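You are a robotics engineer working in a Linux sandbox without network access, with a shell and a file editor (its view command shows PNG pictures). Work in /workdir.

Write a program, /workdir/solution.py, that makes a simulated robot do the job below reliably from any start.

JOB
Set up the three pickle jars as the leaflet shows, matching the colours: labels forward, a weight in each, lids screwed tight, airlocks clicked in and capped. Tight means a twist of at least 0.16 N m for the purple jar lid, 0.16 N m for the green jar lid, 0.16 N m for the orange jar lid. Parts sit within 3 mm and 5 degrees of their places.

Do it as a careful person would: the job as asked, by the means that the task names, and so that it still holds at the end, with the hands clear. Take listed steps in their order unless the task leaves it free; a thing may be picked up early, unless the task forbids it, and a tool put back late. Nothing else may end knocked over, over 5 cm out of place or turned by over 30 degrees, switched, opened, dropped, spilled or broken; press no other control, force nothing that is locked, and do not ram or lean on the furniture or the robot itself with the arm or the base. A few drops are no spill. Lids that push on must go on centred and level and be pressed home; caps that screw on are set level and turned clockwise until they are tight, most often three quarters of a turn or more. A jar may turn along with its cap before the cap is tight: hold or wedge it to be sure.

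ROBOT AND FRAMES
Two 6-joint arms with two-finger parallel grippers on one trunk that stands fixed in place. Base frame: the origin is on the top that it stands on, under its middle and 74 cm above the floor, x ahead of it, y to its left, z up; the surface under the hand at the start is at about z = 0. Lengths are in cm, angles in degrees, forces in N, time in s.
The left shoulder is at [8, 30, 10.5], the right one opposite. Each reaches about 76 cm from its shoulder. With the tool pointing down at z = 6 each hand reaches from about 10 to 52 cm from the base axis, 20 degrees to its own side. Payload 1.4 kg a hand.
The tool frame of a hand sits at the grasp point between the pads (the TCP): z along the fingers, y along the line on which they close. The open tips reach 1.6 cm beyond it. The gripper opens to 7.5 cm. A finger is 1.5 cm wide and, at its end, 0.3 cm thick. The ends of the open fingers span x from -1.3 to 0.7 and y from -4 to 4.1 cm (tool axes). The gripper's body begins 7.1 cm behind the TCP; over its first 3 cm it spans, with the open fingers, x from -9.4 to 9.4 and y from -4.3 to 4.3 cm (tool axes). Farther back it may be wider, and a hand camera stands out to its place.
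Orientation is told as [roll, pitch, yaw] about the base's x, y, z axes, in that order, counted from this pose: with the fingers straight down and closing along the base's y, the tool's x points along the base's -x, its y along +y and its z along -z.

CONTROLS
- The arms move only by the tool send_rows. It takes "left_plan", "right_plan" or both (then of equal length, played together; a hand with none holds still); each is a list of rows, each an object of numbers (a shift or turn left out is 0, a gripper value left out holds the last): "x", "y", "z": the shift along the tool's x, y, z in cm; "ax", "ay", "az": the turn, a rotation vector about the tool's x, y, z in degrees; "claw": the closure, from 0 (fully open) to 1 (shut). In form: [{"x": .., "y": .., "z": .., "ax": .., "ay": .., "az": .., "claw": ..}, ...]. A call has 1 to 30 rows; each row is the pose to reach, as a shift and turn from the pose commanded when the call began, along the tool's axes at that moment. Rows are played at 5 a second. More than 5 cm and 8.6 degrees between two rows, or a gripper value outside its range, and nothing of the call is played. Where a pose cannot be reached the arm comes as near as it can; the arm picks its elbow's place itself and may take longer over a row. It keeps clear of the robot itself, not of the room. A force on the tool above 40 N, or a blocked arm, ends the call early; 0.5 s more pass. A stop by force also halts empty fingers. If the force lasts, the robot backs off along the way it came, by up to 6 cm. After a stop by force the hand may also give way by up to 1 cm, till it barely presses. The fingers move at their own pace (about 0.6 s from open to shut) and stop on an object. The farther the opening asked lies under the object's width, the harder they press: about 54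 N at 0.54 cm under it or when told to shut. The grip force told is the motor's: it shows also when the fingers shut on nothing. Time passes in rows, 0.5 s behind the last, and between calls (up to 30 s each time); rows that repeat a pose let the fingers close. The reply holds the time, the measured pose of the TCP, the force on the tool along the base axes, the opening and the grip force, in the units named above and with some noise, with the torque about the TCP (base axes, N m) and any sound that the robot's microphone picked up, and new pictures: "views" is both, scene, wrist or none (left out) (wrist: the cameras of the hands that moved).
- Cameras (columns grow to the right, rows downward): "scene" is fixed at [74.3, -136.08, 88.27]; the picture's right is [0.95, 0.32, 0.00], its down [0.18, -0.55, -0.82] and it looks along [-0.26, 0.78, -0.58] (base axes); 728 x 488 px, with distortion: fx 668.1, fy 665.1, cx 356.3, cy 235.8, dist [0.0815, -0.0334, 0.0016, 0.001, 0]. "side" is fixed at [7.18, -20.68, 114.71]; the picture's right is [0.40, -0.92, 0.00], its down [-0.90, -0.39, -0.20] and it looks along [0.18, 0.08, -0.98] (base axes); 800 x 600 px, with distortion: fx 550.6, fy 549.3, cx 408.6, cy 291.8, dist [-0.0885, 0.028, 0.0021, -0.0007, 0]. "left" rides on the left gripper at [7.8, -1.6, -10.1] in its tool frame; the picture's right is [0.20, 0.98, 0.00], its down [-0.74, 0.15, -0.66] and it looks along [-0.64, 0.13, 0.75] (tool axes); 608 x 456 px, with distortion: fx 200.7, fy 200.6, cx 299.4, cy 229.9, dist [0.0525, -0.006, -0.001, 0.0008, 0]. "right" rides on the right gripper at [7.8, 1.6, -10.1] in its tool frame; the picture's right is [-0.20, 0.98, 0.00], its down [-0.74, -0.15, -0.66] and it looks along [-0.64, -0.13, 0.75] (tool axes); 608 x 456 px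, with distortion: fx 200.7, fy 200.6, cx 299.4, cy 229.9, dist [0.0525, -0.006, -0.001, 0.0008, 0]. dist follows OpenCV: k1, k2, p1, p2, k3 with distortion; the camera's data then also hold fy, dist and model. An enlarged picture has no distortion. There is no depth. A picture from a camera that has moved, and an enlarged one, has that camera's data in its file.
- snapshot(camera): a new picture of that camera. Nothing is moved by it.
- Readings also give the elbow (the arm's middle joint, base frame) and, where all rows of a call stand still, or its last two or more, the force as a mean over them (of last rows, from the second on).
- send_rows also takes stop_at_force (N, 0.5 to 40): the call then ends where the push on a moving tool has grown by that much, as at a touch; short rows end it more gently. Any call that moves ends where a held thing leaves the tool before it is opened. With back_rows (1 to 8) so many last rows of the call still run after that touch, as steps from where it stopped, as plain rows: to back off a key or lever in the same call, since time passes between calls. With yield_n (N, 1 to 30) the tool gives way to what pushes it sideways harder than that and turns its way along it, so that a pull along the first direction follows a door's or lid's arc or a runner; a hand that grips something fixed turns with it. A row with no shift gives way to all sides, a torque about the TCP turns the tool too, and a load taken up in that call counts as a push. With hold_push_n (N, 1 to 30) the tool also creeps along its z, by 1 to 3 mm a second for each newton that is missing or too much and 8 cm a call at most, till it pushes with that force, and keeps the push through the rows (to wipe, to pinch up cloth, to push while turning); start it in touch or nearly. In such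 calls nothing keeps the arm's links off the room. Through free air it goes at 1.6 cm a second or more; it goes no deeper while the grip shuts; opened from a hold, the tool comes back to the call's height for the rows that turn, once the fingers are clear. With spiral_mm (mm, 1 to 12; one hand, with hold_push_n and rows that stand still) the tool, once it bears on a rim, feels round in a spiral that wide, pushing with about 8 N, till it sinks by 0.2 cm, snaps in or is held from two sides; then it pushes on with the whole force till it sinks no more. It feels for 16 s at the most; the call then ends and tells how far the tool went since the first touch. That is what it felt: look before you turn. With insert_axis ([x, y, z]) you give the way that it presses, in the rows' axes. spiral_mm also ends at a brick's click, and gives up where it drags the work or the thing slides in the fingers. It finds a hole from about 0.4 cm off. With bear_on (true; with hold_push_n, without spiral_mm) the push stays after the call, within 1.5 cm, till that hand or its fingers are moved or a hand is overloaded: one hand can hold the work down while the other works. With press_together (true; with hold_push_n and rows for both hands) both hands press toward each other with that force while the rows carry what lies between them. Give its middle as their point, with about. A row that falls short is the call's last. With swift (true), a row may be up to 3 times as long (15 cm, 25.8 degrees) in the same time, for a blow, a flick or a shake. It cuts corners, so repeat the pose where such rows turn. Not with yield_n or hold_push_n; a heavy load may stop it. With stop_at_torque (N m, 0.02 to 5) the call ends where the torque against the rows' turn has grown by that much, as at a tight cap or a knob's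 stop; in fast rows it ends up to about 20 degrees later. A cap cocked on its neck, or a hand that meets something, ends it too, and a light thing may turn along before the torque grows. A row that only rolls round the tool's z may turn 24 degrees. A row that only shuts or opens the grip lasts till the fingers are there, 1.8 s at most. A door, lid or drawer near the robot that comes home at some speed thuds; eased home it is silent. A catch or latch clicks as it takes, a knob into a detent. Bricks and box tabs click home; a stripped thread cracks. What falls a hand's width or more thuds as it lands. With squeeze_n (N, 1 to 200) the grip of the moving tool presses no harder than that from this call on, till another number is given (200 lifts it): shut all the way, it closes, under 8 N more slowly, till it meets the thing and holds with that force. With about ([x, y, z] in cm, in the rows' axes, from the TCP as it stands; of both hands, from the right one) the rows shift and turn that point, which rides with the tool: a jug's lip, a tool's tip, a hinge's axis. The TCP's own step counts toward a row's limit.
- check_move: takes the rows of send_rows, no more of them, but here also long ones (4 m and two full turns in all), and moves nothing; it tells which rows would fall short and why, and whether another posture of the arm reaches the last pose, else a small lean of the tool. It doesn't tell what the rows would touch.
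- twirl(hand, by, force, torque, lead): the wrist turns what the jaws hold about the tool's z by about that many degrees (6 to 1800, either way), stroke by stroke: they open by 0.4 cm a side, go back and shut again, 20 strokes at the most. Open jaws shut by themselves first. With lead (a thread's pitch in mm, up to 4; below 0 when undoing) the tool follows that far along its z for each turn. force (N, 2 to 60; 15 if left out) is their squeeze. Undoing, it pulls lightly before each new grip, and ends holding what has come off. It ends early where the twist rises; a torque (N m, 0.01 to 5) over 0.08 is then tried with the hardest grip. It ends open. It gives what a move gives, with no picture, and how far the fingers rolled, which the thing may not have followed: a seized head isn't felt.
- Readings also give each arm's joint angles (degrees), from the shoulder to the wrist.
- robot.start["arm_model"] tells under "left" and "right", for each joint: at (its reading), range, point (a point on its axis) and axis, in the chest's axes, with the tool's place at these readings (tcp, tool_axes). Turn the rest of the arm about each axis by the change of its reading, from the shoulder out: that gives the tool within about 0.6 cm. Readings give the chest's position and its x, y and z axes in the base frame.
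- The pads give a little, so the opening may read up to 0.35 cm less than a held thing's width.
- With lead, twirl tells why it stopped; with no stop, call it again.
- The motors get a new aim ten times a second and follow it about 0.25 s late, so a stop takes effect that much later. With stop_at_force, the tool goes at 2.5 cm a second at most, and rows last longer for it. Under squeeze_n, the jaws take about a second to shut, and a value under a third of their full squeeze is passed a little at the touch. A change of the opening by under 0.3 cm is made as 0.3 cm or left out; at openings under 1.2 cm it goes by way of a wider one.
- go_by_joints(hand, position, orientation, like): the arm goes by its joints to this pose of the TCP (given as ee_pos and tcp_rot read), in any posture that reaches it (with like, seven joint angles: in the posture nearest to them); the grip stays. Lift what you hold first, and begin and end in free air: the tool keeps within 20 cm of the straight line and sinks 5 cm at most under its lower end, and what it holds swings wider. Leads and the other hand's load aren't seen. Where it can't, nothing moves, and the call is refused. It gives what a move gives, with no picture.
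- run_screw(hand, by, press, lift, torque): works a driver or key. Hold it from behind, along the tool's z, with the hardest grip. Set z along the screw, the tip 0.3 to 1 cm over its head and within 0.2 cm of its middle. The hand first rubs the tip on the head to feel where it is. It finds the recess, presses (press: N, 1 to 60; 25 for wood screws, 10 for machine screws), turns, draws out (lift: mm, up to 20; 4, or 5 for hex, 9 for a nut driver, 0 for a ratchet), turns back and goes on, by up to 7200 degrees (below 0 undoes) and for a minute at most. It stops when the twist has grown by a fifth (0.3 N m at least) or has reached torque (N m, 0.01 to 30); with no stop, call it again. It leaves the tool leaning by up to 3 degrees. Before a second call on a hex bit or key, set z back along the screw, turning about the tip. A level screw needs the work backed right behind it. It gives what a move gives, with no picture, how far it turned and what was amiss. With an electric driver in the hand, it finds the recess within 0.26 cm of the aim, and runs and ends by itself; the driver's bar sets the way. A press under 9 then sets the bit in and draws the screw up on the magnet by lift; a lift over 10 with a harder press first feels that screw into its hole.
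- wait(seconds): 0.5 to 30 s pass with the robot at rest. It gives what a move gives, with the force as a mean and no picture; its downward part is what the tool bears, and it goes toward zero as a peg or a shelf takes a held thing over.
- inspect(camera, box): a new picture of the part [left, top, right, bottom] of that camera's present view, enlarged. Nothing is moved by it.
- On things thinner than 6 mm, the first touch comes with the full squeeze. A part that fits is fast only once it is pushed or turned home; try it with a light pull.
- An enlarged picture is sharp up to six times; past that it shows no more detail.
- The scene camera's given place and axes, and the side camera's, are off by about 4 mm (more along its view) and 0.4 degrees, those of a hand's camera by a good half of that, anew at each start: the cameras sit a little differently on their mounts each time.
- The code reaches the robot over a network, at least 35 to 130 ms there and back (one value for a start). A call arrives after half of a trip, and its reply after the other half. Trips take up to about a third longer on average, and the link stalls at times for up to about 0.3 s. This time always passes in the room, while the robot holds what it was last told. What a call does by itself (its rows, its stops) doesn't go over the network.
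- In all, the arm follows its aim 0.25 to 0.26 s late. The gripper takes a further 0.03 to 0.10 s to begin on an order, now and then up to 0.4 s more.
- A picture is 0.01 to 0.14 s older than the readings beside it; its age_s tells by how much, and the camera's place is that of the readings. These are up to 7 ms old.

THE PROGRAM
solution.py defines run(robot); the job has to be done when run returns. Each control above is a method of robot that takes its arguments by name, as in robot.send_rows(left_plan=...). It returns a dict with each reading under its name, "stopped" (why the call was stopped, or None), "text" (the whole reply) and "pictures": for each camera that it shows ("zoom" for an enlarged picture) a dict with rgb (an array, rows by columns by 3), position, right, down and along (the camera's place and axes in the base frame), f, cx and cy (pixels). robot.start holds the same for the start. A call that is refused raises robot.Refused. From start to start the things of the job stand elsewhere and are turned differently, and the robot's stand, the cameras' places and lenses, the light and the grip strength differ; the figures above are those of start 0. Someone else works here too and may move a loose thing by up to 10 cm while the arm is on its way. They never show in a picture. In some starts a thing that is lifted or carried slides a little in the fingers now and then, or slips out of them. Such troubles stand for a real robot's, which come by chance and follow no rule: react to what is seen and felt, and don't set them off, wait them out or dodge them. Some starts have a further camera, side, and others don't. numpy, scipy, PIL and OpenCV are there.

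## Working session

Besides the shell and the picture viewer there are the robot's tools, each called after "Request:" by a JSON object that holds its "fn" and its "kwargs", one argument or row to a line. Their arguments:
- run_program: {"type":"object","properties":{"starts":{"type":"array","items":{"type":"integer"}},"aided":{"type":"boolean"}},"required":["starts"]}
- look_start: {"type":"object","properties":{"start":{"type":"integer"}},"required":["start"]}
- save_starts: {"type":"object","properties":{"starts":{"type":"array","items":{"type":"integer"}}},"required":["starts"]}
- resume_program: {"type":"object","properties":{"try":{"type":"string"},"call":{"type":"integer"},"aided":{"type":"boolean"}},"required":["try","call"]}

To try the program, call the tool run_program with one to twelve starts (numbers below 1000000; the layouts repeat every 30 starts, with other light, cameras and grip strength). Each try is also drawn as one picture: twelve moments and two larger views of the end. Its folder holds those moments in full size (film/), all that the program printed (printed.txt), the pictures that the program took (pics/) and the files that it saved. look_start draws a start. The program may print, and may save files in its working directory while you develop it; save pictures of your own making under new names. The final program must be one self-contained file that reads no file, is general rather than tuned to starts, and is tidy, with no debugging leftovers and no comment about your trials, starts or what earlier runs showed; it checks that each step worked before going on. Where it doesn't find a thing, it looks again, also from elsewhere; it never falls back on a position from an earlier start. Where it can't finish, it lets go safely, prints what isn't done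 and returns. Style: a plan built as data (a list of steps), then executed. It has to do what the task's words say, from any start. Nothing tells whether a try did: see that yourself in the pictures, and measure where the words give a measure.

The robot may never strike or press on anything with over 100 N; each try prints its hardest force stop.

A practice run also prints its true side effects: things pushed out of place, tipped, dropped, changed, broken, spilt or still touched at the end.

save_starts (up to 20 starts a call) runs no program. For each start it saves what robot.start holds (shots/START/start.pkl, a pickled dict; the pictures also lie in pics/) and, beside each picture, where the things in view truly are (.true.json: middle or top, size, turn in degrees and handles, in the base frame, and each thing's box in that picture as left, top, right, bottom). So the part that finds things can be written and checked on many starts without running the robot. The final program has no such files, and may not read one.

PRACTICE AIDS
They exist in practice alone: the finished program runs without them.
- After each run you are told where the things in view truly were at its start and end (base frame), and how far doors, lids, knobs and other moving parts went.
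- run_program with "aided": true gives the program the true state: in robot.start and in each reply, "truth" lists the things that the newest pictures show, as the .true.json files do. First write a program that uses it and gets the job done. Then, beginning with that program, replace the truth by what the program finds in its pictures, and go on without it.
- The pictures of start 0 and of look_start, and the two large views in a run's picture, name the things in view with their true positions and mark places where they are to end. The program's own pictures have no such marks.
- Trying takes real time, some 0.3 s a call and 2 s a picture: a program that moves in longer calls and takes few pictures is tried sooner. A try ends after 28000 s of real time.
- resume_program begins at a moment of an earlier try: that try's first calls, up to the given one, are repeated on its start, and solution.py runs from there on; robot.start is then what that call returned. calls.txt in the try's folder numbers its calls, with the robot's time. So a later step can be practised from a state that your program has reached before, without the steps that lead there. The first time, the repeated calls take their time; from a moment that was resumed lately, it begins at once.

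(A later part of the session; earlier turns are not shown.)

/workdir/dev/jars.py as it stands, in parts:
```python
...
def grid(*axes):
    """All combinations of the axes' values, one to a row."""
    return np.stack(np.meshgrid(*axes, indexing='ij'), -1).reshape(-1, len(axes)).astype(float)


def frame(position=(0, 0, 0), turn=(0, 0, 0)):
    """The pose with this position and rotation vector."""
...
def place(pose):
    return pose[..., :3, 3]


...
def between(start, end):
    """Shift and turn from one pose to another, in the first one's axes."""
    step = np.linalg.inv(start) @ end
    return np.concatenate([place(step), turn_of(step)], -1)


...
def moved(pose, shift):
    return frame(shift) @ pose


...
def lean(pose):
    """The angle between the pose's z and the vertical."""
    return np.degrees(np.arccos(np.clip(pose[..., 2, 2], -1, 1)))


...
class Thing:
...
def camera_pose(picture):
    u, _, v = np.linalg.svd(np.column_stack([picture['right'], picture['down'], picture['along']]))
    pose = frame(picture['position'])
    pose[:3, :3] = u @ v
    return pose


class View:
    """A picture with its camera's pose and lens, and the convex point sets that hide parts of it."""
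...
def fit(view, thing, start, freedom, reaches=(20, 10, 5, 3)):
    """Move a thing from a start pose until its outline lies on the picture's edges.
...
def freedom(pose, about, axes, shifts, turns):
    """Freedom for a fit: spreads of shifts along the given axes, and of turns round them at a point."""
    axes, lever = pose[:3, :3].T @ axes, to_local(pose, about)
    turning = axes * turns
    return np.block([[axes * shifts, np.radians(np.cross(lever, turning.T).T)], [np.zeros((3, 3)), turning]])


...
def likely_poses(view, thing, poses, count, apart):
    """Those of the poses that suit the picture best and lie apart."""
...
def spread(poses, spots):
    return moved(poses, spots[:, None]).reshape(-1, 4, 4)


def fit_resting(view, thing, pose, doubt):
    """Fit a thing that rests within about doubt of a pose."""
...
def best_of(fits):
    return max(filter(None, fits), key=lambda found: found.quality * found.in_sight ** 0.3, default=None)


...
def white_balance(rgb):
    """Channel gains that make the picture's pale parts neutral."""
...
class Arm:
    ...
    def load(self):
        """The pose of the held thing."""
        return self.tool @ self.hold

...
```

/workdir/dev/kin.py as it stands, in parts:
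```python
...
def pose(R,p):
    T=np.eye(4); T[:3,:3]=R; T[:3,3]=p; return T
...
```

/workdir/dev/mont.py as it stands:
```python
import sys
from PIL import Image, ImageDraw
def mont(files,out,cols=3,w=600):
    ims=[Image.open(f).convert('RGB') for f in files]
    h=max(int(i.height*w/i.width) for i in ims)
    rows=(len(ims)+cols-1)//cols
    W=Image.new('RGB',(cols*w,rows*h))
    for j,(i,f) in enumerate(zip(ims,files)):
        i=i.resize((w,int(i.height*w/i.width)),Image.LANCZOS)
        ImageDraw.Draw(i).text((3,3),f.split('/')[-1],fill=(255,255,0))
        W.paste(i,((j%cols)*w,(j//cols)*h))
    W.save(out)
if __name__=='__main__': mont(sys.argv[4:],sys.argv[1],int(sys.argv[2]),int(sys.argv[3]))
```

View /workdir/runs/044_start138/film.png

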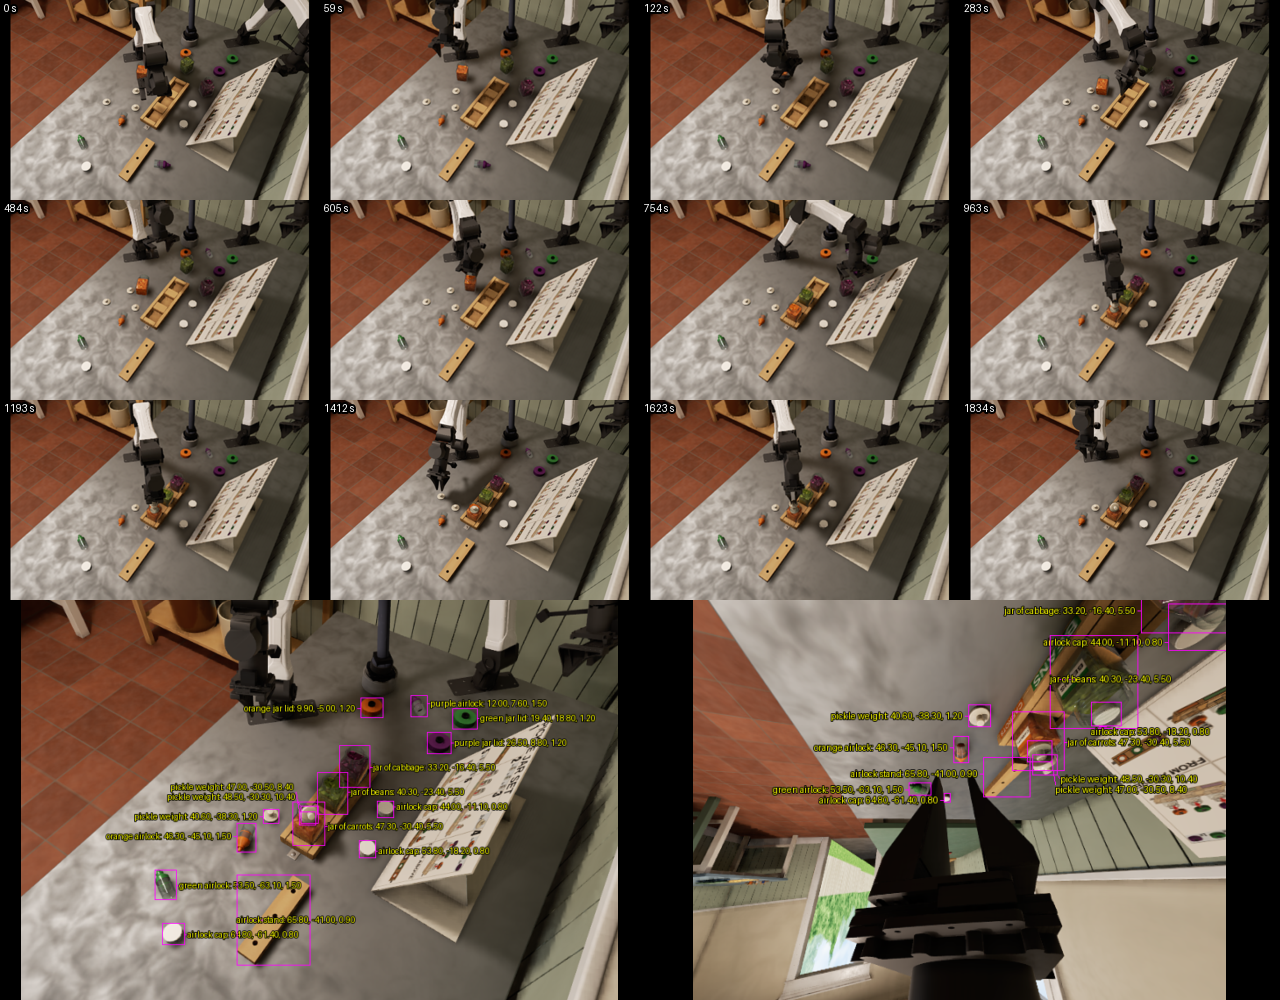

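```bash
cd /workdir/runs/044_start138; ls pics | head -8; cat pics/$(ls pics | grep json | sed -n 100p); cat > /workdir/dev/picl.py <<'E'
"""List the pictures of a plain run with the tool pose that they imply."""
import sys,glob,json,os,numpy as np
run=sys.argv[1]; a,b=int(sys.argv[2]),int(sys.argv[3])
calls=[l.split() for l in open(f'/workdir/runs/{run}/calls.txt')]
shots=[c for c in calls if c[3] in('snapshot','inspect')]
fs=sorted(glob.glob(f'/workdir/runs/{run}/pics/*.json'),key=lambda f:(int(os.path.basename(f).split('_')[0]),f))
fs=[f for f in fs if not os.path.basename(f).startswith('000')]
print(len(shots),len(fs))
for c,f in zip(shots,fs):
    if a<=int(c[0])<=b:
        j=json.load(open(f)); p=np.array(j['position']); al=np.array(j['along'])
        print(c[0],c[1],os.path.basename(f)[:-5],p.round(1),al.round(2),'f %.0f'%j['f'])
E
python /workdir/dev/picl.py 044_start138 100 260
```

```text
000_left.json
000_left.png
000_right.json
000_right.png
000_scene.json
000_scene.png
000_side.json
000_side.png
{"position": [24.35, -39.62, 16.06], "right": [-0.6508, 0.7547, 0.0824], "down": [0.2841, 0.1414, 0.9483], "along": [0.7042, 0.6406, -0.3064], "f": 200.7, "cx": 299.4, "cy": 229.9, "fy": 200.6, "dist": [0.0525, -0.006, -0.001, 0.0008, 0], "model": "radial", "age_s": 0.028}562 562
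102 143.2 121_zoom [ 57.9 -25.9   6.3] [ 0.9  -0.44  0.02] f 701
106 156.5 126_zoom [ 9.9 -4.1  9.9] [ 0.11  0.95 -0.3 ] f 706
112 165.8 133_zoom [ 9.8 -3.8 11.7] [ 0.12  0.95 -0.28] f 621
113 167.1 134_side [ -9.3 -40.8 144.4] [ 0.28  0.12 -0.95] f 752
114 168.0 135_scene [101.9 -40.8  93.9] [-0.58  0.11 -0.81] f 568
115 168.2 136_zoom [ -9.3 -40.8 144.4] [ 0.28  0.12 -0.95] f 4413
116 169.0 137_zoom [101.9 -40.8  93.9] [-0.58  0.11 -0.81] f 3316
118 176.0 139_zoom [ 11.6 -26.6  22.4] [ 0.69 -0.38 -0.62] f 509
120 182.7 142_zoom [ 14.3 -45.8  15. ] [ 0.49  0.81 -0.33] f 434
122 192.0 144_zoom [ 13.3 -27.1  21.2] [ 0.7  -0.37 -0.61] f 456
126 195.3 149_zoom [ 13.3 -27.2  21.1] [ 0.7  -0.38 -0.61] f 541
131 203.7 154_zoom [ 13.4 -27.1  17. ] [ 0.69 -0.38 -0.61] f 398
133 210.2 157_zoom [ 25.9 -37.8  17.5] [ 0.15  0.78 -0.61] f 405
139 219.3 163_zoom [ 26.2 -37.6  21.8] [ 0.15  0.78 -0.61] f 484
140 220.4 164_side [ -9.3 -40.8 144.4] [ 0.28  0.12 -0.95] f 752
141 221.6 165_zoom [ -9.3 -40.8 144.4] [ 0.28  0.12 -0.95] f 4410
142 222.2 167_scene [101.9 -40.8  93.9] [-0.58  0.11 -0.81] f 568
143 222.4 168_zoom [ -9.3 -40.8 144.4] [ 0.28  0.12 -0.95] f 4418
144 223.1 169_zoom [101.9 -40.8  93.9] [-0.58  0.11 -0.81] f 3313
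147 233.7 172_zoom [ 14.  -13.5  11.1] [ 0.65 -0.76 -0.01] f 462
150 241.9 176_zoom [ 17.4 -27.6  19.5] [ 0.88 -0.11 -0.46] f 420
151 242.9 177_zoom [ 17.4 -27.6  19.5] [ 0.88 -0.11 -0.46] f 486
156 251.8 183_zoom [ 17.2 -27.3  15.4] [ 0.87 -0.11 -0.47] f 393
159 258.4 186_zoom [ 33.9 -35.5  24.7] [ 0.78  0.42 -0.46] f 593
160 259.1 187_zoom [ 33.9 -35.5  24.7] [ 0.78  0.42 -0.46] f 458
162 263.5 189_zoom [ 25.8 -28.9  12.6] [ 0.99 -0.12  0.03] f 578
163 264.4 191_zoom [ 25.8 -28.8  12.6] [ 0.99 -0.12  0.03] f 449
165 270.0 193_zoom [ 32.7 -42.9  10.7] [0.8  0.6  0.04] f 520
167 277.2 195_zoom [ 35.  -15.6  11. ] [ 0.61 -0.79 -0.01] f 528
171 281.4 200_side [ -9.3 -40.8 144.4] [ 0.28  0.12 -0.95] f 752
172 282.5 201_zoom [ -9.3 -40.8 144.4] [ 0.28  0.12 -0.95] f 4410
173 282.9 202_scene [101.9 -40.8  93.9] [-0.58  0.11 -0.81] f 568
176 290.6 205_zoom [ 39.7 -39.1  20.1] [ 0.72  0.52 -0.46] f 410
177 291.5 206_side [ -9.3 -40.8 144.4] [ 0.28  0.12 -0.95] f 752
178 292.5 207_scene [101.9 -40.8  93.9] [-0.58  0.11 -0.81] f 568
180 294.0 209_zoom [ 37.7 -39.3  20.1] [ 0.72  0.52 -0.46] f 406
183 297.2 212_side [ -9.3 -40.8 144.4] [ 0.28  0.12 -0.95] f 752
184 297.7 213_zoom [ -9.3 -40.8 144.4] [ 0.28  0.12 -0.95] f 4415
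185 309.0 214_zoom [ -9.3 -40.8 144.4] [ 0.28  0.12 -0.95] f 4413
186 312.6 216_zoom [ -9.3 -40.8 144.4] [ 0.28  0.12 -0.95] f 4411
187 319.1 217_zoom [ -9.3 -40.8 144.4] [ 0.28  0.12 -0.95] f 4396
188 321.2 218_scene [101.9 -40.8  93.9] [-0.58  0.11 -0.81] f 568
189 321.6 219_zoom [101.9 -40.8  93.9] [-0.58  0.11 -0.81] f 3059
190 330.9 220_zoom [101.9 -40.8  93.9] [-0.58  0.11 -0.81] f 3233
191 340.2 221_zoom [101.9 -40.8  93.9] [-0.58  0.11 -0.81] f 3160
192 342.5 223_zoom [101.9 -40.8  93.9] [-0.58  0.11 -0.81] f 3160
193 349.5 224_right [ 37.6 -39.2  20.1] [ 0.72  0.52 -0.45] f 201
194 349.9 225_zoom [ 37.6 -39.2  20.1] [ 0.72  0.52 -0.45] f 443
195 357.9 226_zoom [ 37.6 -39.1  20.1] [ 0.72  0.52 -0.45] f 419
196 362.1 227_zoom [ 37.6 -39.1  20.1] [ 0.72  0.52 -0.45] f 510
198 369.0 230_zoom [ 20.3 -25.5  26.9] [ 0.89  0.08 -0.45] f 654
201 375.6 233_zoom [ 16.9 -22.4  24.7] [ 0.84  0.28 -0.46] f 604
203 387.3 236_zoom [ 29.8 -30.3  26.5] [ 0.87 -0.18 -0.46] f 590
205 392.6 238_zoom [ 25.5 -24.8  26.5] [ 0.88  0.05 -0.47] f 657
208 404.9 241_side [ -9.3 -40.8 144.4] [ 0.28  0.12 -0.95] f 752
209 405.5 242_zoom [ -9.3 -40.8 144.4] [ 0.28  0.12 -0.95] f 4415
210 411.3 243_zoom [ -9.3 -40.8 144.4] [ 0.28  0.12 -0.95] f 4399
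211 422.8 245_zoom [ -9.3 -40.8 144.4] [ 0.28  0.12 -0.95] f 4408
212 425.7 246_zoom [ -9.3 -40.8 144.4] [ 0.28  0.12 -0.95] f 4413
213 429.2 247_zoom [ -9.3 -40.8 144.4] [ 0.28  0.12 -0.95] f 4410
214 431.3 248_scene [101.9 -40.8  93.9] [-0.58  0.11 -0.81] f 568
215 431.8 249_zoom [101.9 -40.8  93.9] [-0.58  0.11 -0.81] f 3233
216 437.5 250_zoom [101.9 -40.8  93.9] [-0.58  0.11 -0.81] f 2996
217 442.5 251_zoom [101.9 -40.8  93.9] [-0.58  0.11 -0.81] f 3196
218 447.4 252_zoom [101.9 -40.8  93.9] [-0.58  0.11 -0.81] f 3236
219 458.5 253_zoom [101.9 -40.8  93.9] [-0.58  0.11 -0.81] f 3160
220 468.5 255_zoom [101.9 -40.8  93.9] [-0.58  0.11 -0.81] f 3059
221 479.3 256_right [ 15.7 -25.7  27.6] [ 0.91  0.13 -0.39] f 201
222 479.7 257_zoom [ 15.7 -25.7  27.6] [ 0.91  0.13 -0.39] f 579
223 484.0 258_zoom [ 15.7 -25.7  27.6] [ 0.91  0.13 -0.39] f 570
224 488.1 260_zoom [ 15.7 -25.7  27.6] [ 0.91  0.13 -0.39] f 1046
226 499.1 262_zoom [ 14.1 -29.8  22.6] [ 0.86 -0.23 -0.46] f 568
227 503.7 263_side [ -9.3 -40.8 144.4] [ 0.28  0.12 -0.95] f 752
228 504.8 264_scene [101.9 -40.8  93.9] [-0.58  0.11 -0.81] f 568
230 508.1 266_zoom [ 20.  -28.3  18.7] [ 0.75 -0.37 -0.55] f 380
232 509.8 268_zoom [ 20.  -28.2  18.6] [ 0.74 -0.38 -0.55] f 449
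237 518.1 273_zoom [ 19.7 -28.2  14.1] [ 0.74 -0.38 -0.55] f 379
240 524.6 276_zoom [ 35.2 -49.7  14.4] [ 0.67 -0.52 -0.53] f 378
246 534.3 283_zoom [ 35.4 -49.8  18.6] [ 0.68 -0.52 -0.52] f 390
247 535.2 284_side [ -9.3 -40.8 144.4] [ 0.28  0.12 -0.95] f 752
248 536.1 285_scene [101.9 -40.8  93.9] [-0.58  0.11 -0.81] f 568
251 541.6 288_zoom [ 32.5 -48.2  10.8] [ 0.8  -0.6   0.04] f 449
253 543.4 290_zoom [ 32.8 -48.3  10.8] [ 0.8  -0.6   0.06] f 474
260 553.5 297_zoom [ 32.6 -48.2   7.1] [ 0.79 -0.6   0.05] f 412
```

```bash
cd /workdir/runs/044_start138; sed -n 150,168p calls.txt | tr '\n' ';'; echo; python /workdir/dev/picl.py 044_start138 395 470; cd pics; python /workdir/dev/mont.py /tmp/m.png 4 400 177_zoom.png 183_zoom.png 186_zoom.png 187_zoom.png 189_zoom.png 191_zoom.png 193_zoom.png 195_zoom.png 200_side.png 205_zoom.png 209_zoom.png 225_zoom.png
```

```text
150 241.9 s inspect;151 242.9 s inspect;152 247.1 s send_rows;153 248.1 s send_rows;154 250.3 s send_rows;155 251.7 s send_rows;156 251.8 s inspect;157 256.3 s send_rows;158 258.3 s send_rows;159 258.4 s inspect;160 259.1 s inspect;161 263.4 s send_rows;162 263.5 s inspect;163 264.4 s inspect;164 269.9 s send_rows;165 270.0 s inspect;166 277.1 s send_rows;167 277.2 s inspect;168 279.0 s wait;
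562 562
395 769.7 437_zoom [ 18.  -10.9  15.3] [ 0.13  0.88 -0.45] f 391
401 779.2 443_zoom [ 18.1 -10.8  19.5] [ 0.12  0.89 -0.44] f 408
402 780.0 444_side [ -9.3 -40.8 144.4] [ 0.28  0.12 -0.95] f 752
403 780.9 445_scene [101.9 -40.8  93.9] [-0.58  0.11 -0.81] f 568
406 787.7 448_zoom [ 8.2  2.2 20. ] [ 0.85 -0.14 -0.51] f 423
408 789.4 450_zoom [ 8.2  1.9 19.9] [ 0.86 -0.12 -0.5 ] f 490
413 797.9 455_zoom [ 8.4  1.4 15.7] [ 0.86 -0.11 -0.5 ] f 388
416 804.7 458_zoom [ 24.2 -23.1  16.8] [ 0.7   0.54 -0.46] f 382
417 806.0 459_right [ 24.2 -23.2  16.8] [ 0.7   0.54 -0.46] f 201
421 809.0 463_zoom [ 24.1 -22.8  15.4] [ 0.71  0.53 -0.46] f 382
422 810.3 464_right [ 24.1 -22.8  15.4] [ 0.71  0.53 -0.46] f 201
423 810.5 465_zoom [ 24.1 -22.8  15.4] [ 0.71  0.53 -0.46] f 382
431 821.0 473_zoom [ 24.4 -22.8  19.9] [ 0.71  0.54 -0.44] f 457
432 821.8 474_side [ -9.3 -40.8 144.4] [ 0.28  0.12 -0.95] f 752
433 822.7 475_scene [101.9 -40.8  93.9] [-0.58  0.11 -0.81] f 568
436 830.9 478_zoom [ 26.1 -43.3  13.4] [ 0.63 -0.67 -0.39] f 624
437 831.2 479_zoom [ 26.1 -43.3  13.4] [ 0.63 -0.67 -0.39] f 855
442 838.7 484_zoom [ 26.2 -43.4  11.4] [ 0.62 -0.68 -0.38] f 745
444 843.6 486_zoom [ 35.8 -28.1  21.5] [ 0.89 -0.19 -0.41] f 750
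445 844.1 487_right [ 35.8 -28.1  21.5] [ 0.89 -0.19 -0.41] f 201
448 846.4 490_zoom [ 36.  -28.2  20.2] [ 0.88 -0.19 -0.44] f 750
449 846.9 491_right [ 36.  -28.2  20.2] [ 0.88 -0.19 -0.44] f 201
452 848.8 494_zoom [ 35.8 -28.3  19.9] [ 0.89 -0.19 -0.42] f 755
464 862.4 506_zoom [ 36.  -28.3  20.8] [ 0.89 -0.18 -0.43] f 861
466 864.4 508_zoom [ 31.2 -28.9  19.9] [ 0.94 -0.13 -0.31] f 1067
469 867.2 512_side [ -9.3 -40.8 144.4] [ 0.28  0.12 -0.95] f 752
470 868.1 513_scene [101.9 -40.8  93.9] [-0.58  0.11 -0.81] f 568
```

View /tmp/m.png

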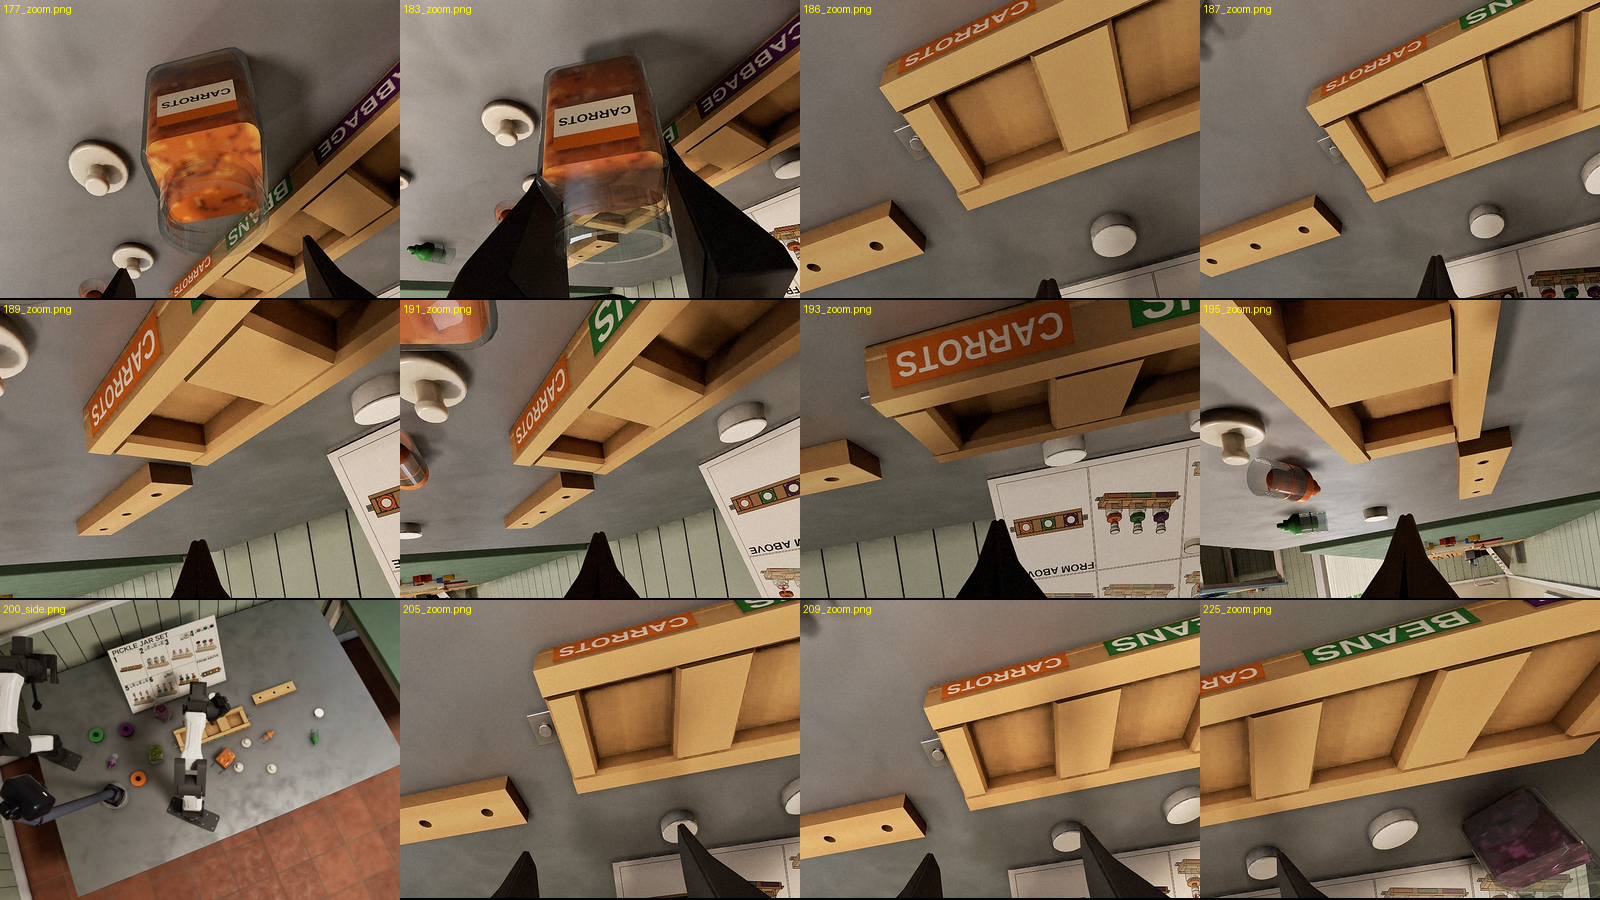

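```bash
cd /workdir/runs/044_start138; sed -n 452,472p calls.txt | tr '\n' ';'; echo; python /workdir/dev/picl.py 044_start138 471 520; cd pics; python /workdir/dev/mont.py /tmp/m.png 3 520 484_zoom.png 486_zoom.png 490_zoom.png 494_zoom.png 506_zoom.png 508_zoom.png
```

```text
452 848.8 s inspect;453 850.0 s send_rows;454 850.8 s send_rows;455 851.6 s send_rows;456 852.8 s send_rows;457 854.6 s send_rows;458 855.4 s send_rows;459 856.2 s send_rows;460 858.0 s send_rows;461 859.7 s send_rows;462 860.7 s send_rows;463 862.3 s send_rows;464 862.4 s inspect;465 864.3 s send_rows;466 864.4 s inspect;467 865.8 s wait;468 866.9 s wait;469 867.2 s snapshot;470 868.1 s snapshot;471 869.5 s send_rows;472 871.9 s send_rows;
562 562
473 872.0 516_zoom [ 19.4 -34.1  13.3] [ 0.82 -0.42 -0.38] f 609
475 873.2 518_zoom [ 19.1 -34.2  13.2] [ 0.82 -0.42 -0.38] f 843
480 880.6 523_zoom [ 19.  -34.2  11.5] [ 0.82 -0.42 -0.38] f 756
482 884.8 525_zoom [ 35.7 -28.2  21.5] [ 0.89 -0.18 -0.42] f 760
483 885.3 526_right [ 35.7 -28.2  21.5] [ 0.89 -0.18 -0.42] f 201
485 886.7 528_zoom [ 35.8 -28.2  20.3] [ 0.88 -0.19 -0.43] f 762
486 887.2 529_right [ 35.8 -28.2  20.3] [ 0.88 -0.19 -0.43] f 201
487 887.3 530_zoom [ 35.8 -28.2  20.3] [ 0.88 -0.19 -0.43] f 762
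494 894.8 537_zoom [ 35.9 -28.3  20.1] [ 0.88 -0.18 -0.43] f 762
495 895.3 538_right [ 35.9 -28.3  20.1] [ 0.88 -0.18 -0.43] f 201
496 895.4 539_zoom [ 35.9 -28.3  20.1] [ 0.88 -0.18 -0.43] f 756
497 895.9 540_right [ 35.9 -28.3  20.1] [ 0.88 -0.18 -0.43] f 201
498 896.0 541_zoom [ 35.9 -28.3  20.1] [ 0.88 -0.18 -0.43] f 756
509 906.7 552_zoom [ 36.  -28.4  20.2] [ 0.88 -0.17 -0.44] f 756
510 907.2 553_right [ 36.  -28.4  20.1] [ 0.88 -0.17 -0.44] f 201
511 907.4 554_zoom [ 36.  -28.4  20.1] [ 0.88 -0.17 -0.44] f 749
512 907.9 555_right [ 36.  -28.4  20.1] [ 0.88 -0.17 -0.44] f 201
515 909.7 558_zoom [ 36.2 -28.4  20.2] [ 0.88 -0.17 -0.44] f 755
```

View /tmp/m.png

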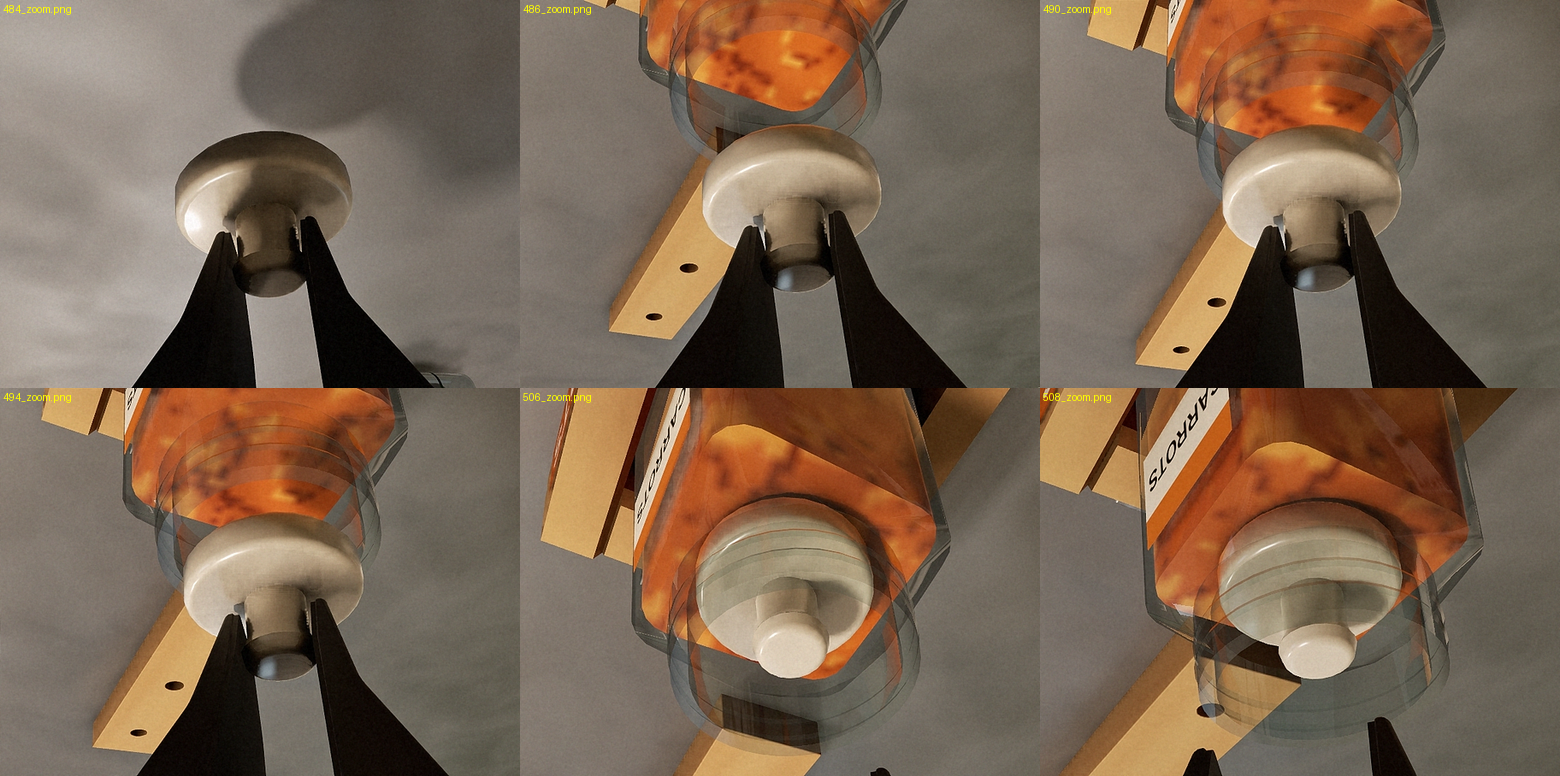

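```bash
cd /workdir/dev; cat > pv.py <<'E'
"""Views from a plain run's pictures."""
import json,numpy as np
from PIL import Image
import jars
from jars import *
def pview(run,name,whole=None):
    j=json.load(open(f'/workdir/runs/{run}/pics/{name}.json')); j['rgb']=np.array(Image.open(f'/workdir/runs/{run}/pics/{name}.png').convert('RGB'))
    bal=white_balance(np.array(Image.open(f'/workdir/runs/{run}/pics/000_{whole or "right"}.png').convert('RGB')))
    return View(j,camera_pose(j),bal)
E
cat > t1.py <<'E'
from pv import *
np.set_printoptions(precision=2,suppress=True)
for n in ('506_zoom','508_zoom'):
    v=pview('044_start138',n); w=Thing('weight',None,frame([47.1,-30.5,7.2]),'orange')
    fs=[fit(v,w,s,freedom(s,place(s),np.eye(3),[0.4,0.4,0.1],[2]*3)) for s in spread(w.pose[None],grid(np.linspace(-1,1,5),np.linspace(-1,1,3),(0,)))]
    b=best_of(fs); print(n,'ref',place(b.pose),lean(b.pose),b.quality)
    for d in ([0,0,0],[.3,0,0],[-.3,0,0],[0,0,.2],[0,0,-.2]):
        w.pose=moved(b.pose,d); doubt=.5
        poses=spread(w.pose[None],grid(*2*[doubt*np.linspace(-2.5,2.5,15)],(0,)))
        for f in [fit_resting(v,w,w.pose,doubt)]+[fit_resting(v,w,p,.2) for p in likely_poses(v,w,poses,3,.4)]:
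            print('  ',d,between(b.pose,f.pose),'q %.2f'%f.quality,'a2 %.1f'%np.square(f.amounts).sum())
E
OMP_NUM_THREADS=1 python t1.py; python picl.py 044_start137 95 200
```

```text
506_zoom ref [ 48.01 -30.65   6.9 ] 3.27600551835853 0.6104759404772996
   [0, 0, 0] [ 0.01 -0.   -0.01  0.02  0.    0.  ] q 0.61 a2 0.0
   [0, 0, 0] [ 0.02 -0.   -0.02 -0.01 -0.1   0.  ] q 0.61 a2 6.1
   [0, 0, 0] [ 0.02 -0.   -0.02  0.   -0.08  0.  ] q 0.62 a2 0.0
   [0, 0, 0] [ 0.03 -0.01 -0.03  0.01 -0.18  0.01] q 0.62 a2 7.2
   [0.3, 0, 0] [ 0.02 -0.   -0.02 -0.   -0.1   0.  ] q 0.61 a2 0.3
   [0.3, 0, 0] [ 0.02 -0.   -0.02 -0.   -0.12  0.  ] q 0.62 a2 5.2
   [0.3, 0, 0] [ 0.01 -0.   -0.01  0.02  0.    0.  ] q 0.61 a2 1.5
   [0.3, 0, 0] [ 0.04 -0.01 -0.04  0.01 -0.19  0.01] q 0.62 a2 10.5
   [-0.3, 0, 0] [ 0.01 -0.   -0.01  0.02 -0.01  0.  ] q 0.61 a2 0.4
   [-0.3, 0, 0] [ 0.01 -0.   -0.01  0.02 -0.03  0.  ] q 0.62 a2 4.5
   [-0.3, 0, 0] [ 0.02 -0.   -0.02 -0.   -0.08  0.  ] q 0.62 a2 0.5
   [-0.3, 0, 0] [ 0.04 -0.01 -0.04  0.02 -0.24  0.01] q 0.62 a2 8.5
   [0, 0, 0.2] [ 0.01 -0.   -0.01  0.01 -0.02  0.  ] q 0.61 a2 0.5
   [0, 0, 0.2] [ 0.01 -0.   -0.01 -0.   -0.02  0.  ] q 0.61 a2 3.7
   [0, 0, 0.2] [ 0.01 -0.   -0.01  0.01 -0.01  0.  ] q 0.62 a2 3.8
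   [0, 0, 0.2] [ 0.03 -0.   -0.02  0.   -0.11  0.  ] q 0.62 a2 3.4
   [0, 0, -0.2] [ 0.02 -0.   -0.02 -0.   -0.11  0.  ] q 0.61 a2 0.4
   [0, 0, -0.2] [ 0.04 -0.01 -0.04 -0.   -0.22  0.01] q 0.62 a2 9.8
   [0, 0, -0.2] [ 0.03 -0.01 -0.03 -0.01 -0.14  0.  ] q 0.62 a2 0.4
   [0, 0, -0.2] [ 0.04 -0.01 -0.04  0.01 -0.23  0.01] q 0.62 a2 7.3
508_zoom ref [ 47.53 -30.36   7.55] 1.103667357533995 0.6106630801786931
   [0, 0, 0] [ 1.   -0.12 -0.53  0.91  6.36 -0.07] q 0.62 a2 26.4
   [0, 0, 0] [-0.06  0.01  0.04 -0.01  0.09 -0.  ] q 0.61 a2 2.3
   [0, 0, 0] [-0.05  0.01  0.04 -0.01  0.09 -0.  ] q 0.62 a2 9.5
   [0, 0, 0] [ 0.87 -0.08  0.38 -0.41  4.95 -0.03] q 0.48 a2 14.4
   [0.3, 0, 0] [ 1.   -0.12 -0.53  0.91  6.36 -0.07] q 0.63 a2 24.0
   [0.3, 0, 0] [-0.07  0.01  0.04  0.    0.1  -0.  ] q 0.61 a2 1.7
   [0.3, 0, 0] [-0.05  0.01  0.03 -0.01  0.07 -0.  ] q 0.61 a2 7.7
   [0.3, 0, 0] [ 0.5  -0.09  0.45 -0.46 -2.88  0.03] q 0.47 a2 16.0
   [-0.3, 0, 0] [ 0.99 -0.12 -0.53  0.92  6.42 -0.07] q 0.63 a2 29.6
   [-0.3, 0, 0] [-0.06  0.01  0.04 -0.01  0.09 -0.  ] q 0.61 a2 2.2
   [-0.3, 0, 0] [-0.04  0.    0.03 -0.01  0.05 -0.  ] q 0.61 a2 17.1
   [-0.3, 0, 0] [-0.07  0.01  0.05 -0.    0.11 -0.  ] q 0.61 a2 3.4
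   [0, 0, 0.2] [ 0.99 -0.12 -0.53  0.93  6.44 -0.07] q 0.62 a2 29.4
   [0, 0, 0.2] [-0.07  0.01  0.05 -0.01  0.11 -0.  ] q 0.61 a2 1.2
   [0, 0, 0.2] [ 0.27 -0.08  0.61 -0.46 -1.65  0.02] q 0.48 a2 5.2
   [0, 0, 0.2] [-0.1   0.01  0.06  0.    0.15 -0.  ] q 0.61 a2 5.1
   [0, 0, -0.2] [ 1.   -0.12 -0.53  0.94  6.35 -0.07] q 0.64 a2 24.5
   [0, 0, -0.2] [-0.04  0.    0.03 -0.01  0.06 -0.  ] q 0.61 a2 15.6
   [0, 0, -0.2] [-0.05  0.01  0.03 -0.01  0.07 -0.  ] q 0.61 a2 5.6
   [0, 0, -0.2] [ 1.34 -0.09  0.07 -1.4   3.43 -0.  ] q 0.47 a2 8.8
230 230
95 128.9 110_right [ 16.2 -32.4  27.3] [ 0.83 -0.42 -0.37] f 201
96 129.3 111_right [ 16.2 -32.4  27.3] [ 0.83 -0.42 -0.37] f 201
97 129.7 112_zoom [ 16.2 -32.4  27.3] [ 0.83 -0.42 -0.37] f 1176
98 132.0 114_zoom [ 16.2 -32.4  27.3] [ 0.83 -0.42 -0.37] f 1014
99 134.5 115_zoom [ 16.2 -32.4  27.3] [ 0.83 -0.42 -0.37] f 584
100 136.2 116_right [ 16.2 -32.4  27.3] [ 0.83 -0.42 -0.37] f 201
101 136.4 117_zoom [ 16.2 -32.4  27.3] [ 0.83 -0.42 -0.37] f 730
102 136.7 118_zoom [ 16.2 -32.4  27.3] [ 0.83 -0.42 -0.37] f 1194
104 139.4 121_zoom [ 30.  -25.2  24.7] [ 0.89  0.01 -0.46] f 643
107 144.8 125_zoom [ 25.6 -20.6  24.4] [ 0.86  0.23 -0.46] f 621
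109 151.9 128_zoom [ 11.1 -17.1  23.7] [ 0.5   0.73 -0.46] f 539
111 156.7 130_zoom [ 20.2 -17.5  24.5] [ 0.77  0.45 -0.45] f 571
114 163.4 134_side [ 12.3 -52.1 148.2] [ 0.19  0.2  -0.96] f 752
115 163.8 135_zoom [ 12.3 -52.1 148.2] [ 0.19  0.2  -0.96] f 4399
116 166.1 136_zoom [ 12.3 -52.1 148.2] [ 0.19  0.2  -0.96] f 4335
117 168.1 137_zoom [ 12.3 -52.1 148.2] [ 0.19  0.2  -0.96] f 4397
118 170.2 138_zoom [ 12.3 -52.1 148.2] [ 0.19  0.2  -0.96] f 4413
119 175.6 139_zoom [ 12.3 -52.1 148.2] [ 0.19  0.2  -0.96] f 4416
120 178.1 141_zoom [ 12.3 -52.1 148.2] [ 0.19  0.2  -0.96] f 4408
121 178.9 142_scene [-23.   17.5  86.6] [ 0.58 -0.24 -0.78] f 668
122 179.4 143_zoom [-23.   17.5  86.6] [ 0.58 -0.24 -0.78] f 2749
123 181.4 144_zoom [-23.   17.5  86.6] [ 0.58 -0.24 -0.78] f 2724
124 183.0 145_zoom [-23.   17.5  86.6] [ 0.58 -0.24 -0.78] f 2864
125 184.3 146_zoom [-23.   17.5  86.6] [ 0.58 -0.24 -0.78] f 3200
126 189.5 147_zoom [-23.   17.5  86.6] [ 0.58 -0.24 -0.78] f 3045
127 193.1 149_zoom [-23.   17.5  86.6] [ 0.58 -0.24 -0.78] f 2937
128 197.2 150_right [ 16.  -25.9  27.4] [ 0.92  0.13 -0.38] f 201
129 197.6 151_zoom [ 16.  -25.9  27.4] [ 0.92  0.13 -0.38] f 912
130 200.5 152_zoom [ 16.  -25.9  27.4] [ 0.92  0.13 -0.38] f 1173
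132 206.5 155_zoom [ 39.3 -36.8  20.9] [ 0.44  0.76 -0.48] f 497
134 212.8 158_side [ 12.3 -52.1 148.2] [ 0.19  0.2  -0.96] f 752
135 213.2 159_zoom [ 12.3 -52.1 148.2] [ 0.19  0.2  -0.96] f 4399
137 219.4 161_right [ 24.4 -31.9  16.1] [ 0.71  0.63 -0.31] f 201
138 219.5 162_right [ 24.4 -31.9  16.1] [ 0.71  0.63 -0.31] f 201
139 224.0 163_side [ 12.3 -52.1 148.2] [ 0.19  0.2  -0.96] f 752
140 224.9 165_scene [-23.   17.5  86.6] [ 0.58 -0.24 -0.78] f 668
143 236.6 168_zoom [ 56.  -25.9   8.4] [ 0.95  0.31 -0.06] f 621
145 238.4 171_zoom [ 55.8 -25.4   8.3] [ 0.97  0.25 -0.04] f 810
151 246.6 177_zoom [ 56.3 -24.8   7.2] [ 0.97  0.24 -0.07] f 741
153 254.3 180_zoom [ 24.6 -36.6   7.1] [ 0.83 -0.56 -0.04] f 712
159 262.6 186_zoom [ 25.2 -36.7   7.5] [ 0.83 -0.56 -0.01] f 595
160 267.0 187_side [ 12.3 -52.1 148.2] [ 0.19  0.2  -0.96] f 752
161 267.9 188_scene [-23.   17.5  86.6] [ 0.58 -0.24 -0.78] f 668
162 274.1 189_side [ 12.3 -52.1 148.2] [ 0.19  0.2  -0.96] f 752
163 275.0 190_scene [-23.   17.5  86.6] [ 0.58 -0.24 -0.78] f 668
167 280.7 194_side [ 12.3 -52.1 148.2] [ 0.19  0.2  -0.96] f 752
168 281.7 195_scene [-23.   17.5  86.6] [ 0.58 -0.24 -0.78] f 668
169 282.7 196_right [ 25.  -36.6  13.7] [ 0.83 -0.56 -0.01] f 201
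170 287.6 197_side [ 12.3 -52.1 148.2] [ 0.19  0.2  -0.96] f 752
171 288.4 198_scene [-23.   17.5  86.6] [ 0.58 -0.24 -0.78] f 668
172 294.5 199_side [ 12.3 -52.1 148.2] [ 0.19  0.2  -0.96] f 752
173 295.4 200_scene [-23.   17.5  86.6] [ 0.58 -0.24 -0.78] f 668
176 299.7 203_side [ 12.3 -52.1 148.2] [ 0.19  0.2  -0.96] f 752
177 300.8 204_scene [-23.   17.5  86.6] [ 0.58 -0.24 -0.78] f 668
178 301.8 205_right [ 25.1 -36.6  13.8] [ 0.83 -0.56 -0.01] f 201
179 307.2 206_side [ 12.3 -52.1 148.2] [ 0.19  0.2  -0.96] f 752
180 308.0 207_scene [-23.   17.5  86.6] [ 0.58 -0.24 -0.78] f 668
183 316.0 210_zoom [ 59.4 -30.8   9.2] [ 1.   -0.01 -0.08] f 486
189 326.1 217_zoom [ 56.4 -28.3   9.3] [ 1.   -0.02 -0.09] f 375
190 326.8 218_side [ 12.3 -52.1 148.2] [ 0.19  0.2  -0.96] f 752
191 327.6 219_scene [-23.   17.5  86.6] [ 0.58 -0.24 -0.78] f 668
192 331.4 220_side [ 12.3 -52.1 148.2] [ 0.19  0.2  -0.96] f 752
193 332.3 221_scene [-23.   17.5  86.6] [ 0.58 -0.24 -0.78] f 668
197 337.9 225_side [ 12.3 -52.1 148.2] [ 0.19  0.2  -0.96] f 752
198 339.0 226_scene [-23.   17.5  86.6] [ 0.58 -0.24 -0.78] f 668
199 339.8 227_right [ 56.5 -28.4  14.8] [ 1.   -0.02 -0.07] f 201
200 344.9 228_side [ 12.3 -52.1 148.2] [ 0.19  0.2  -0.96] f 752
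```

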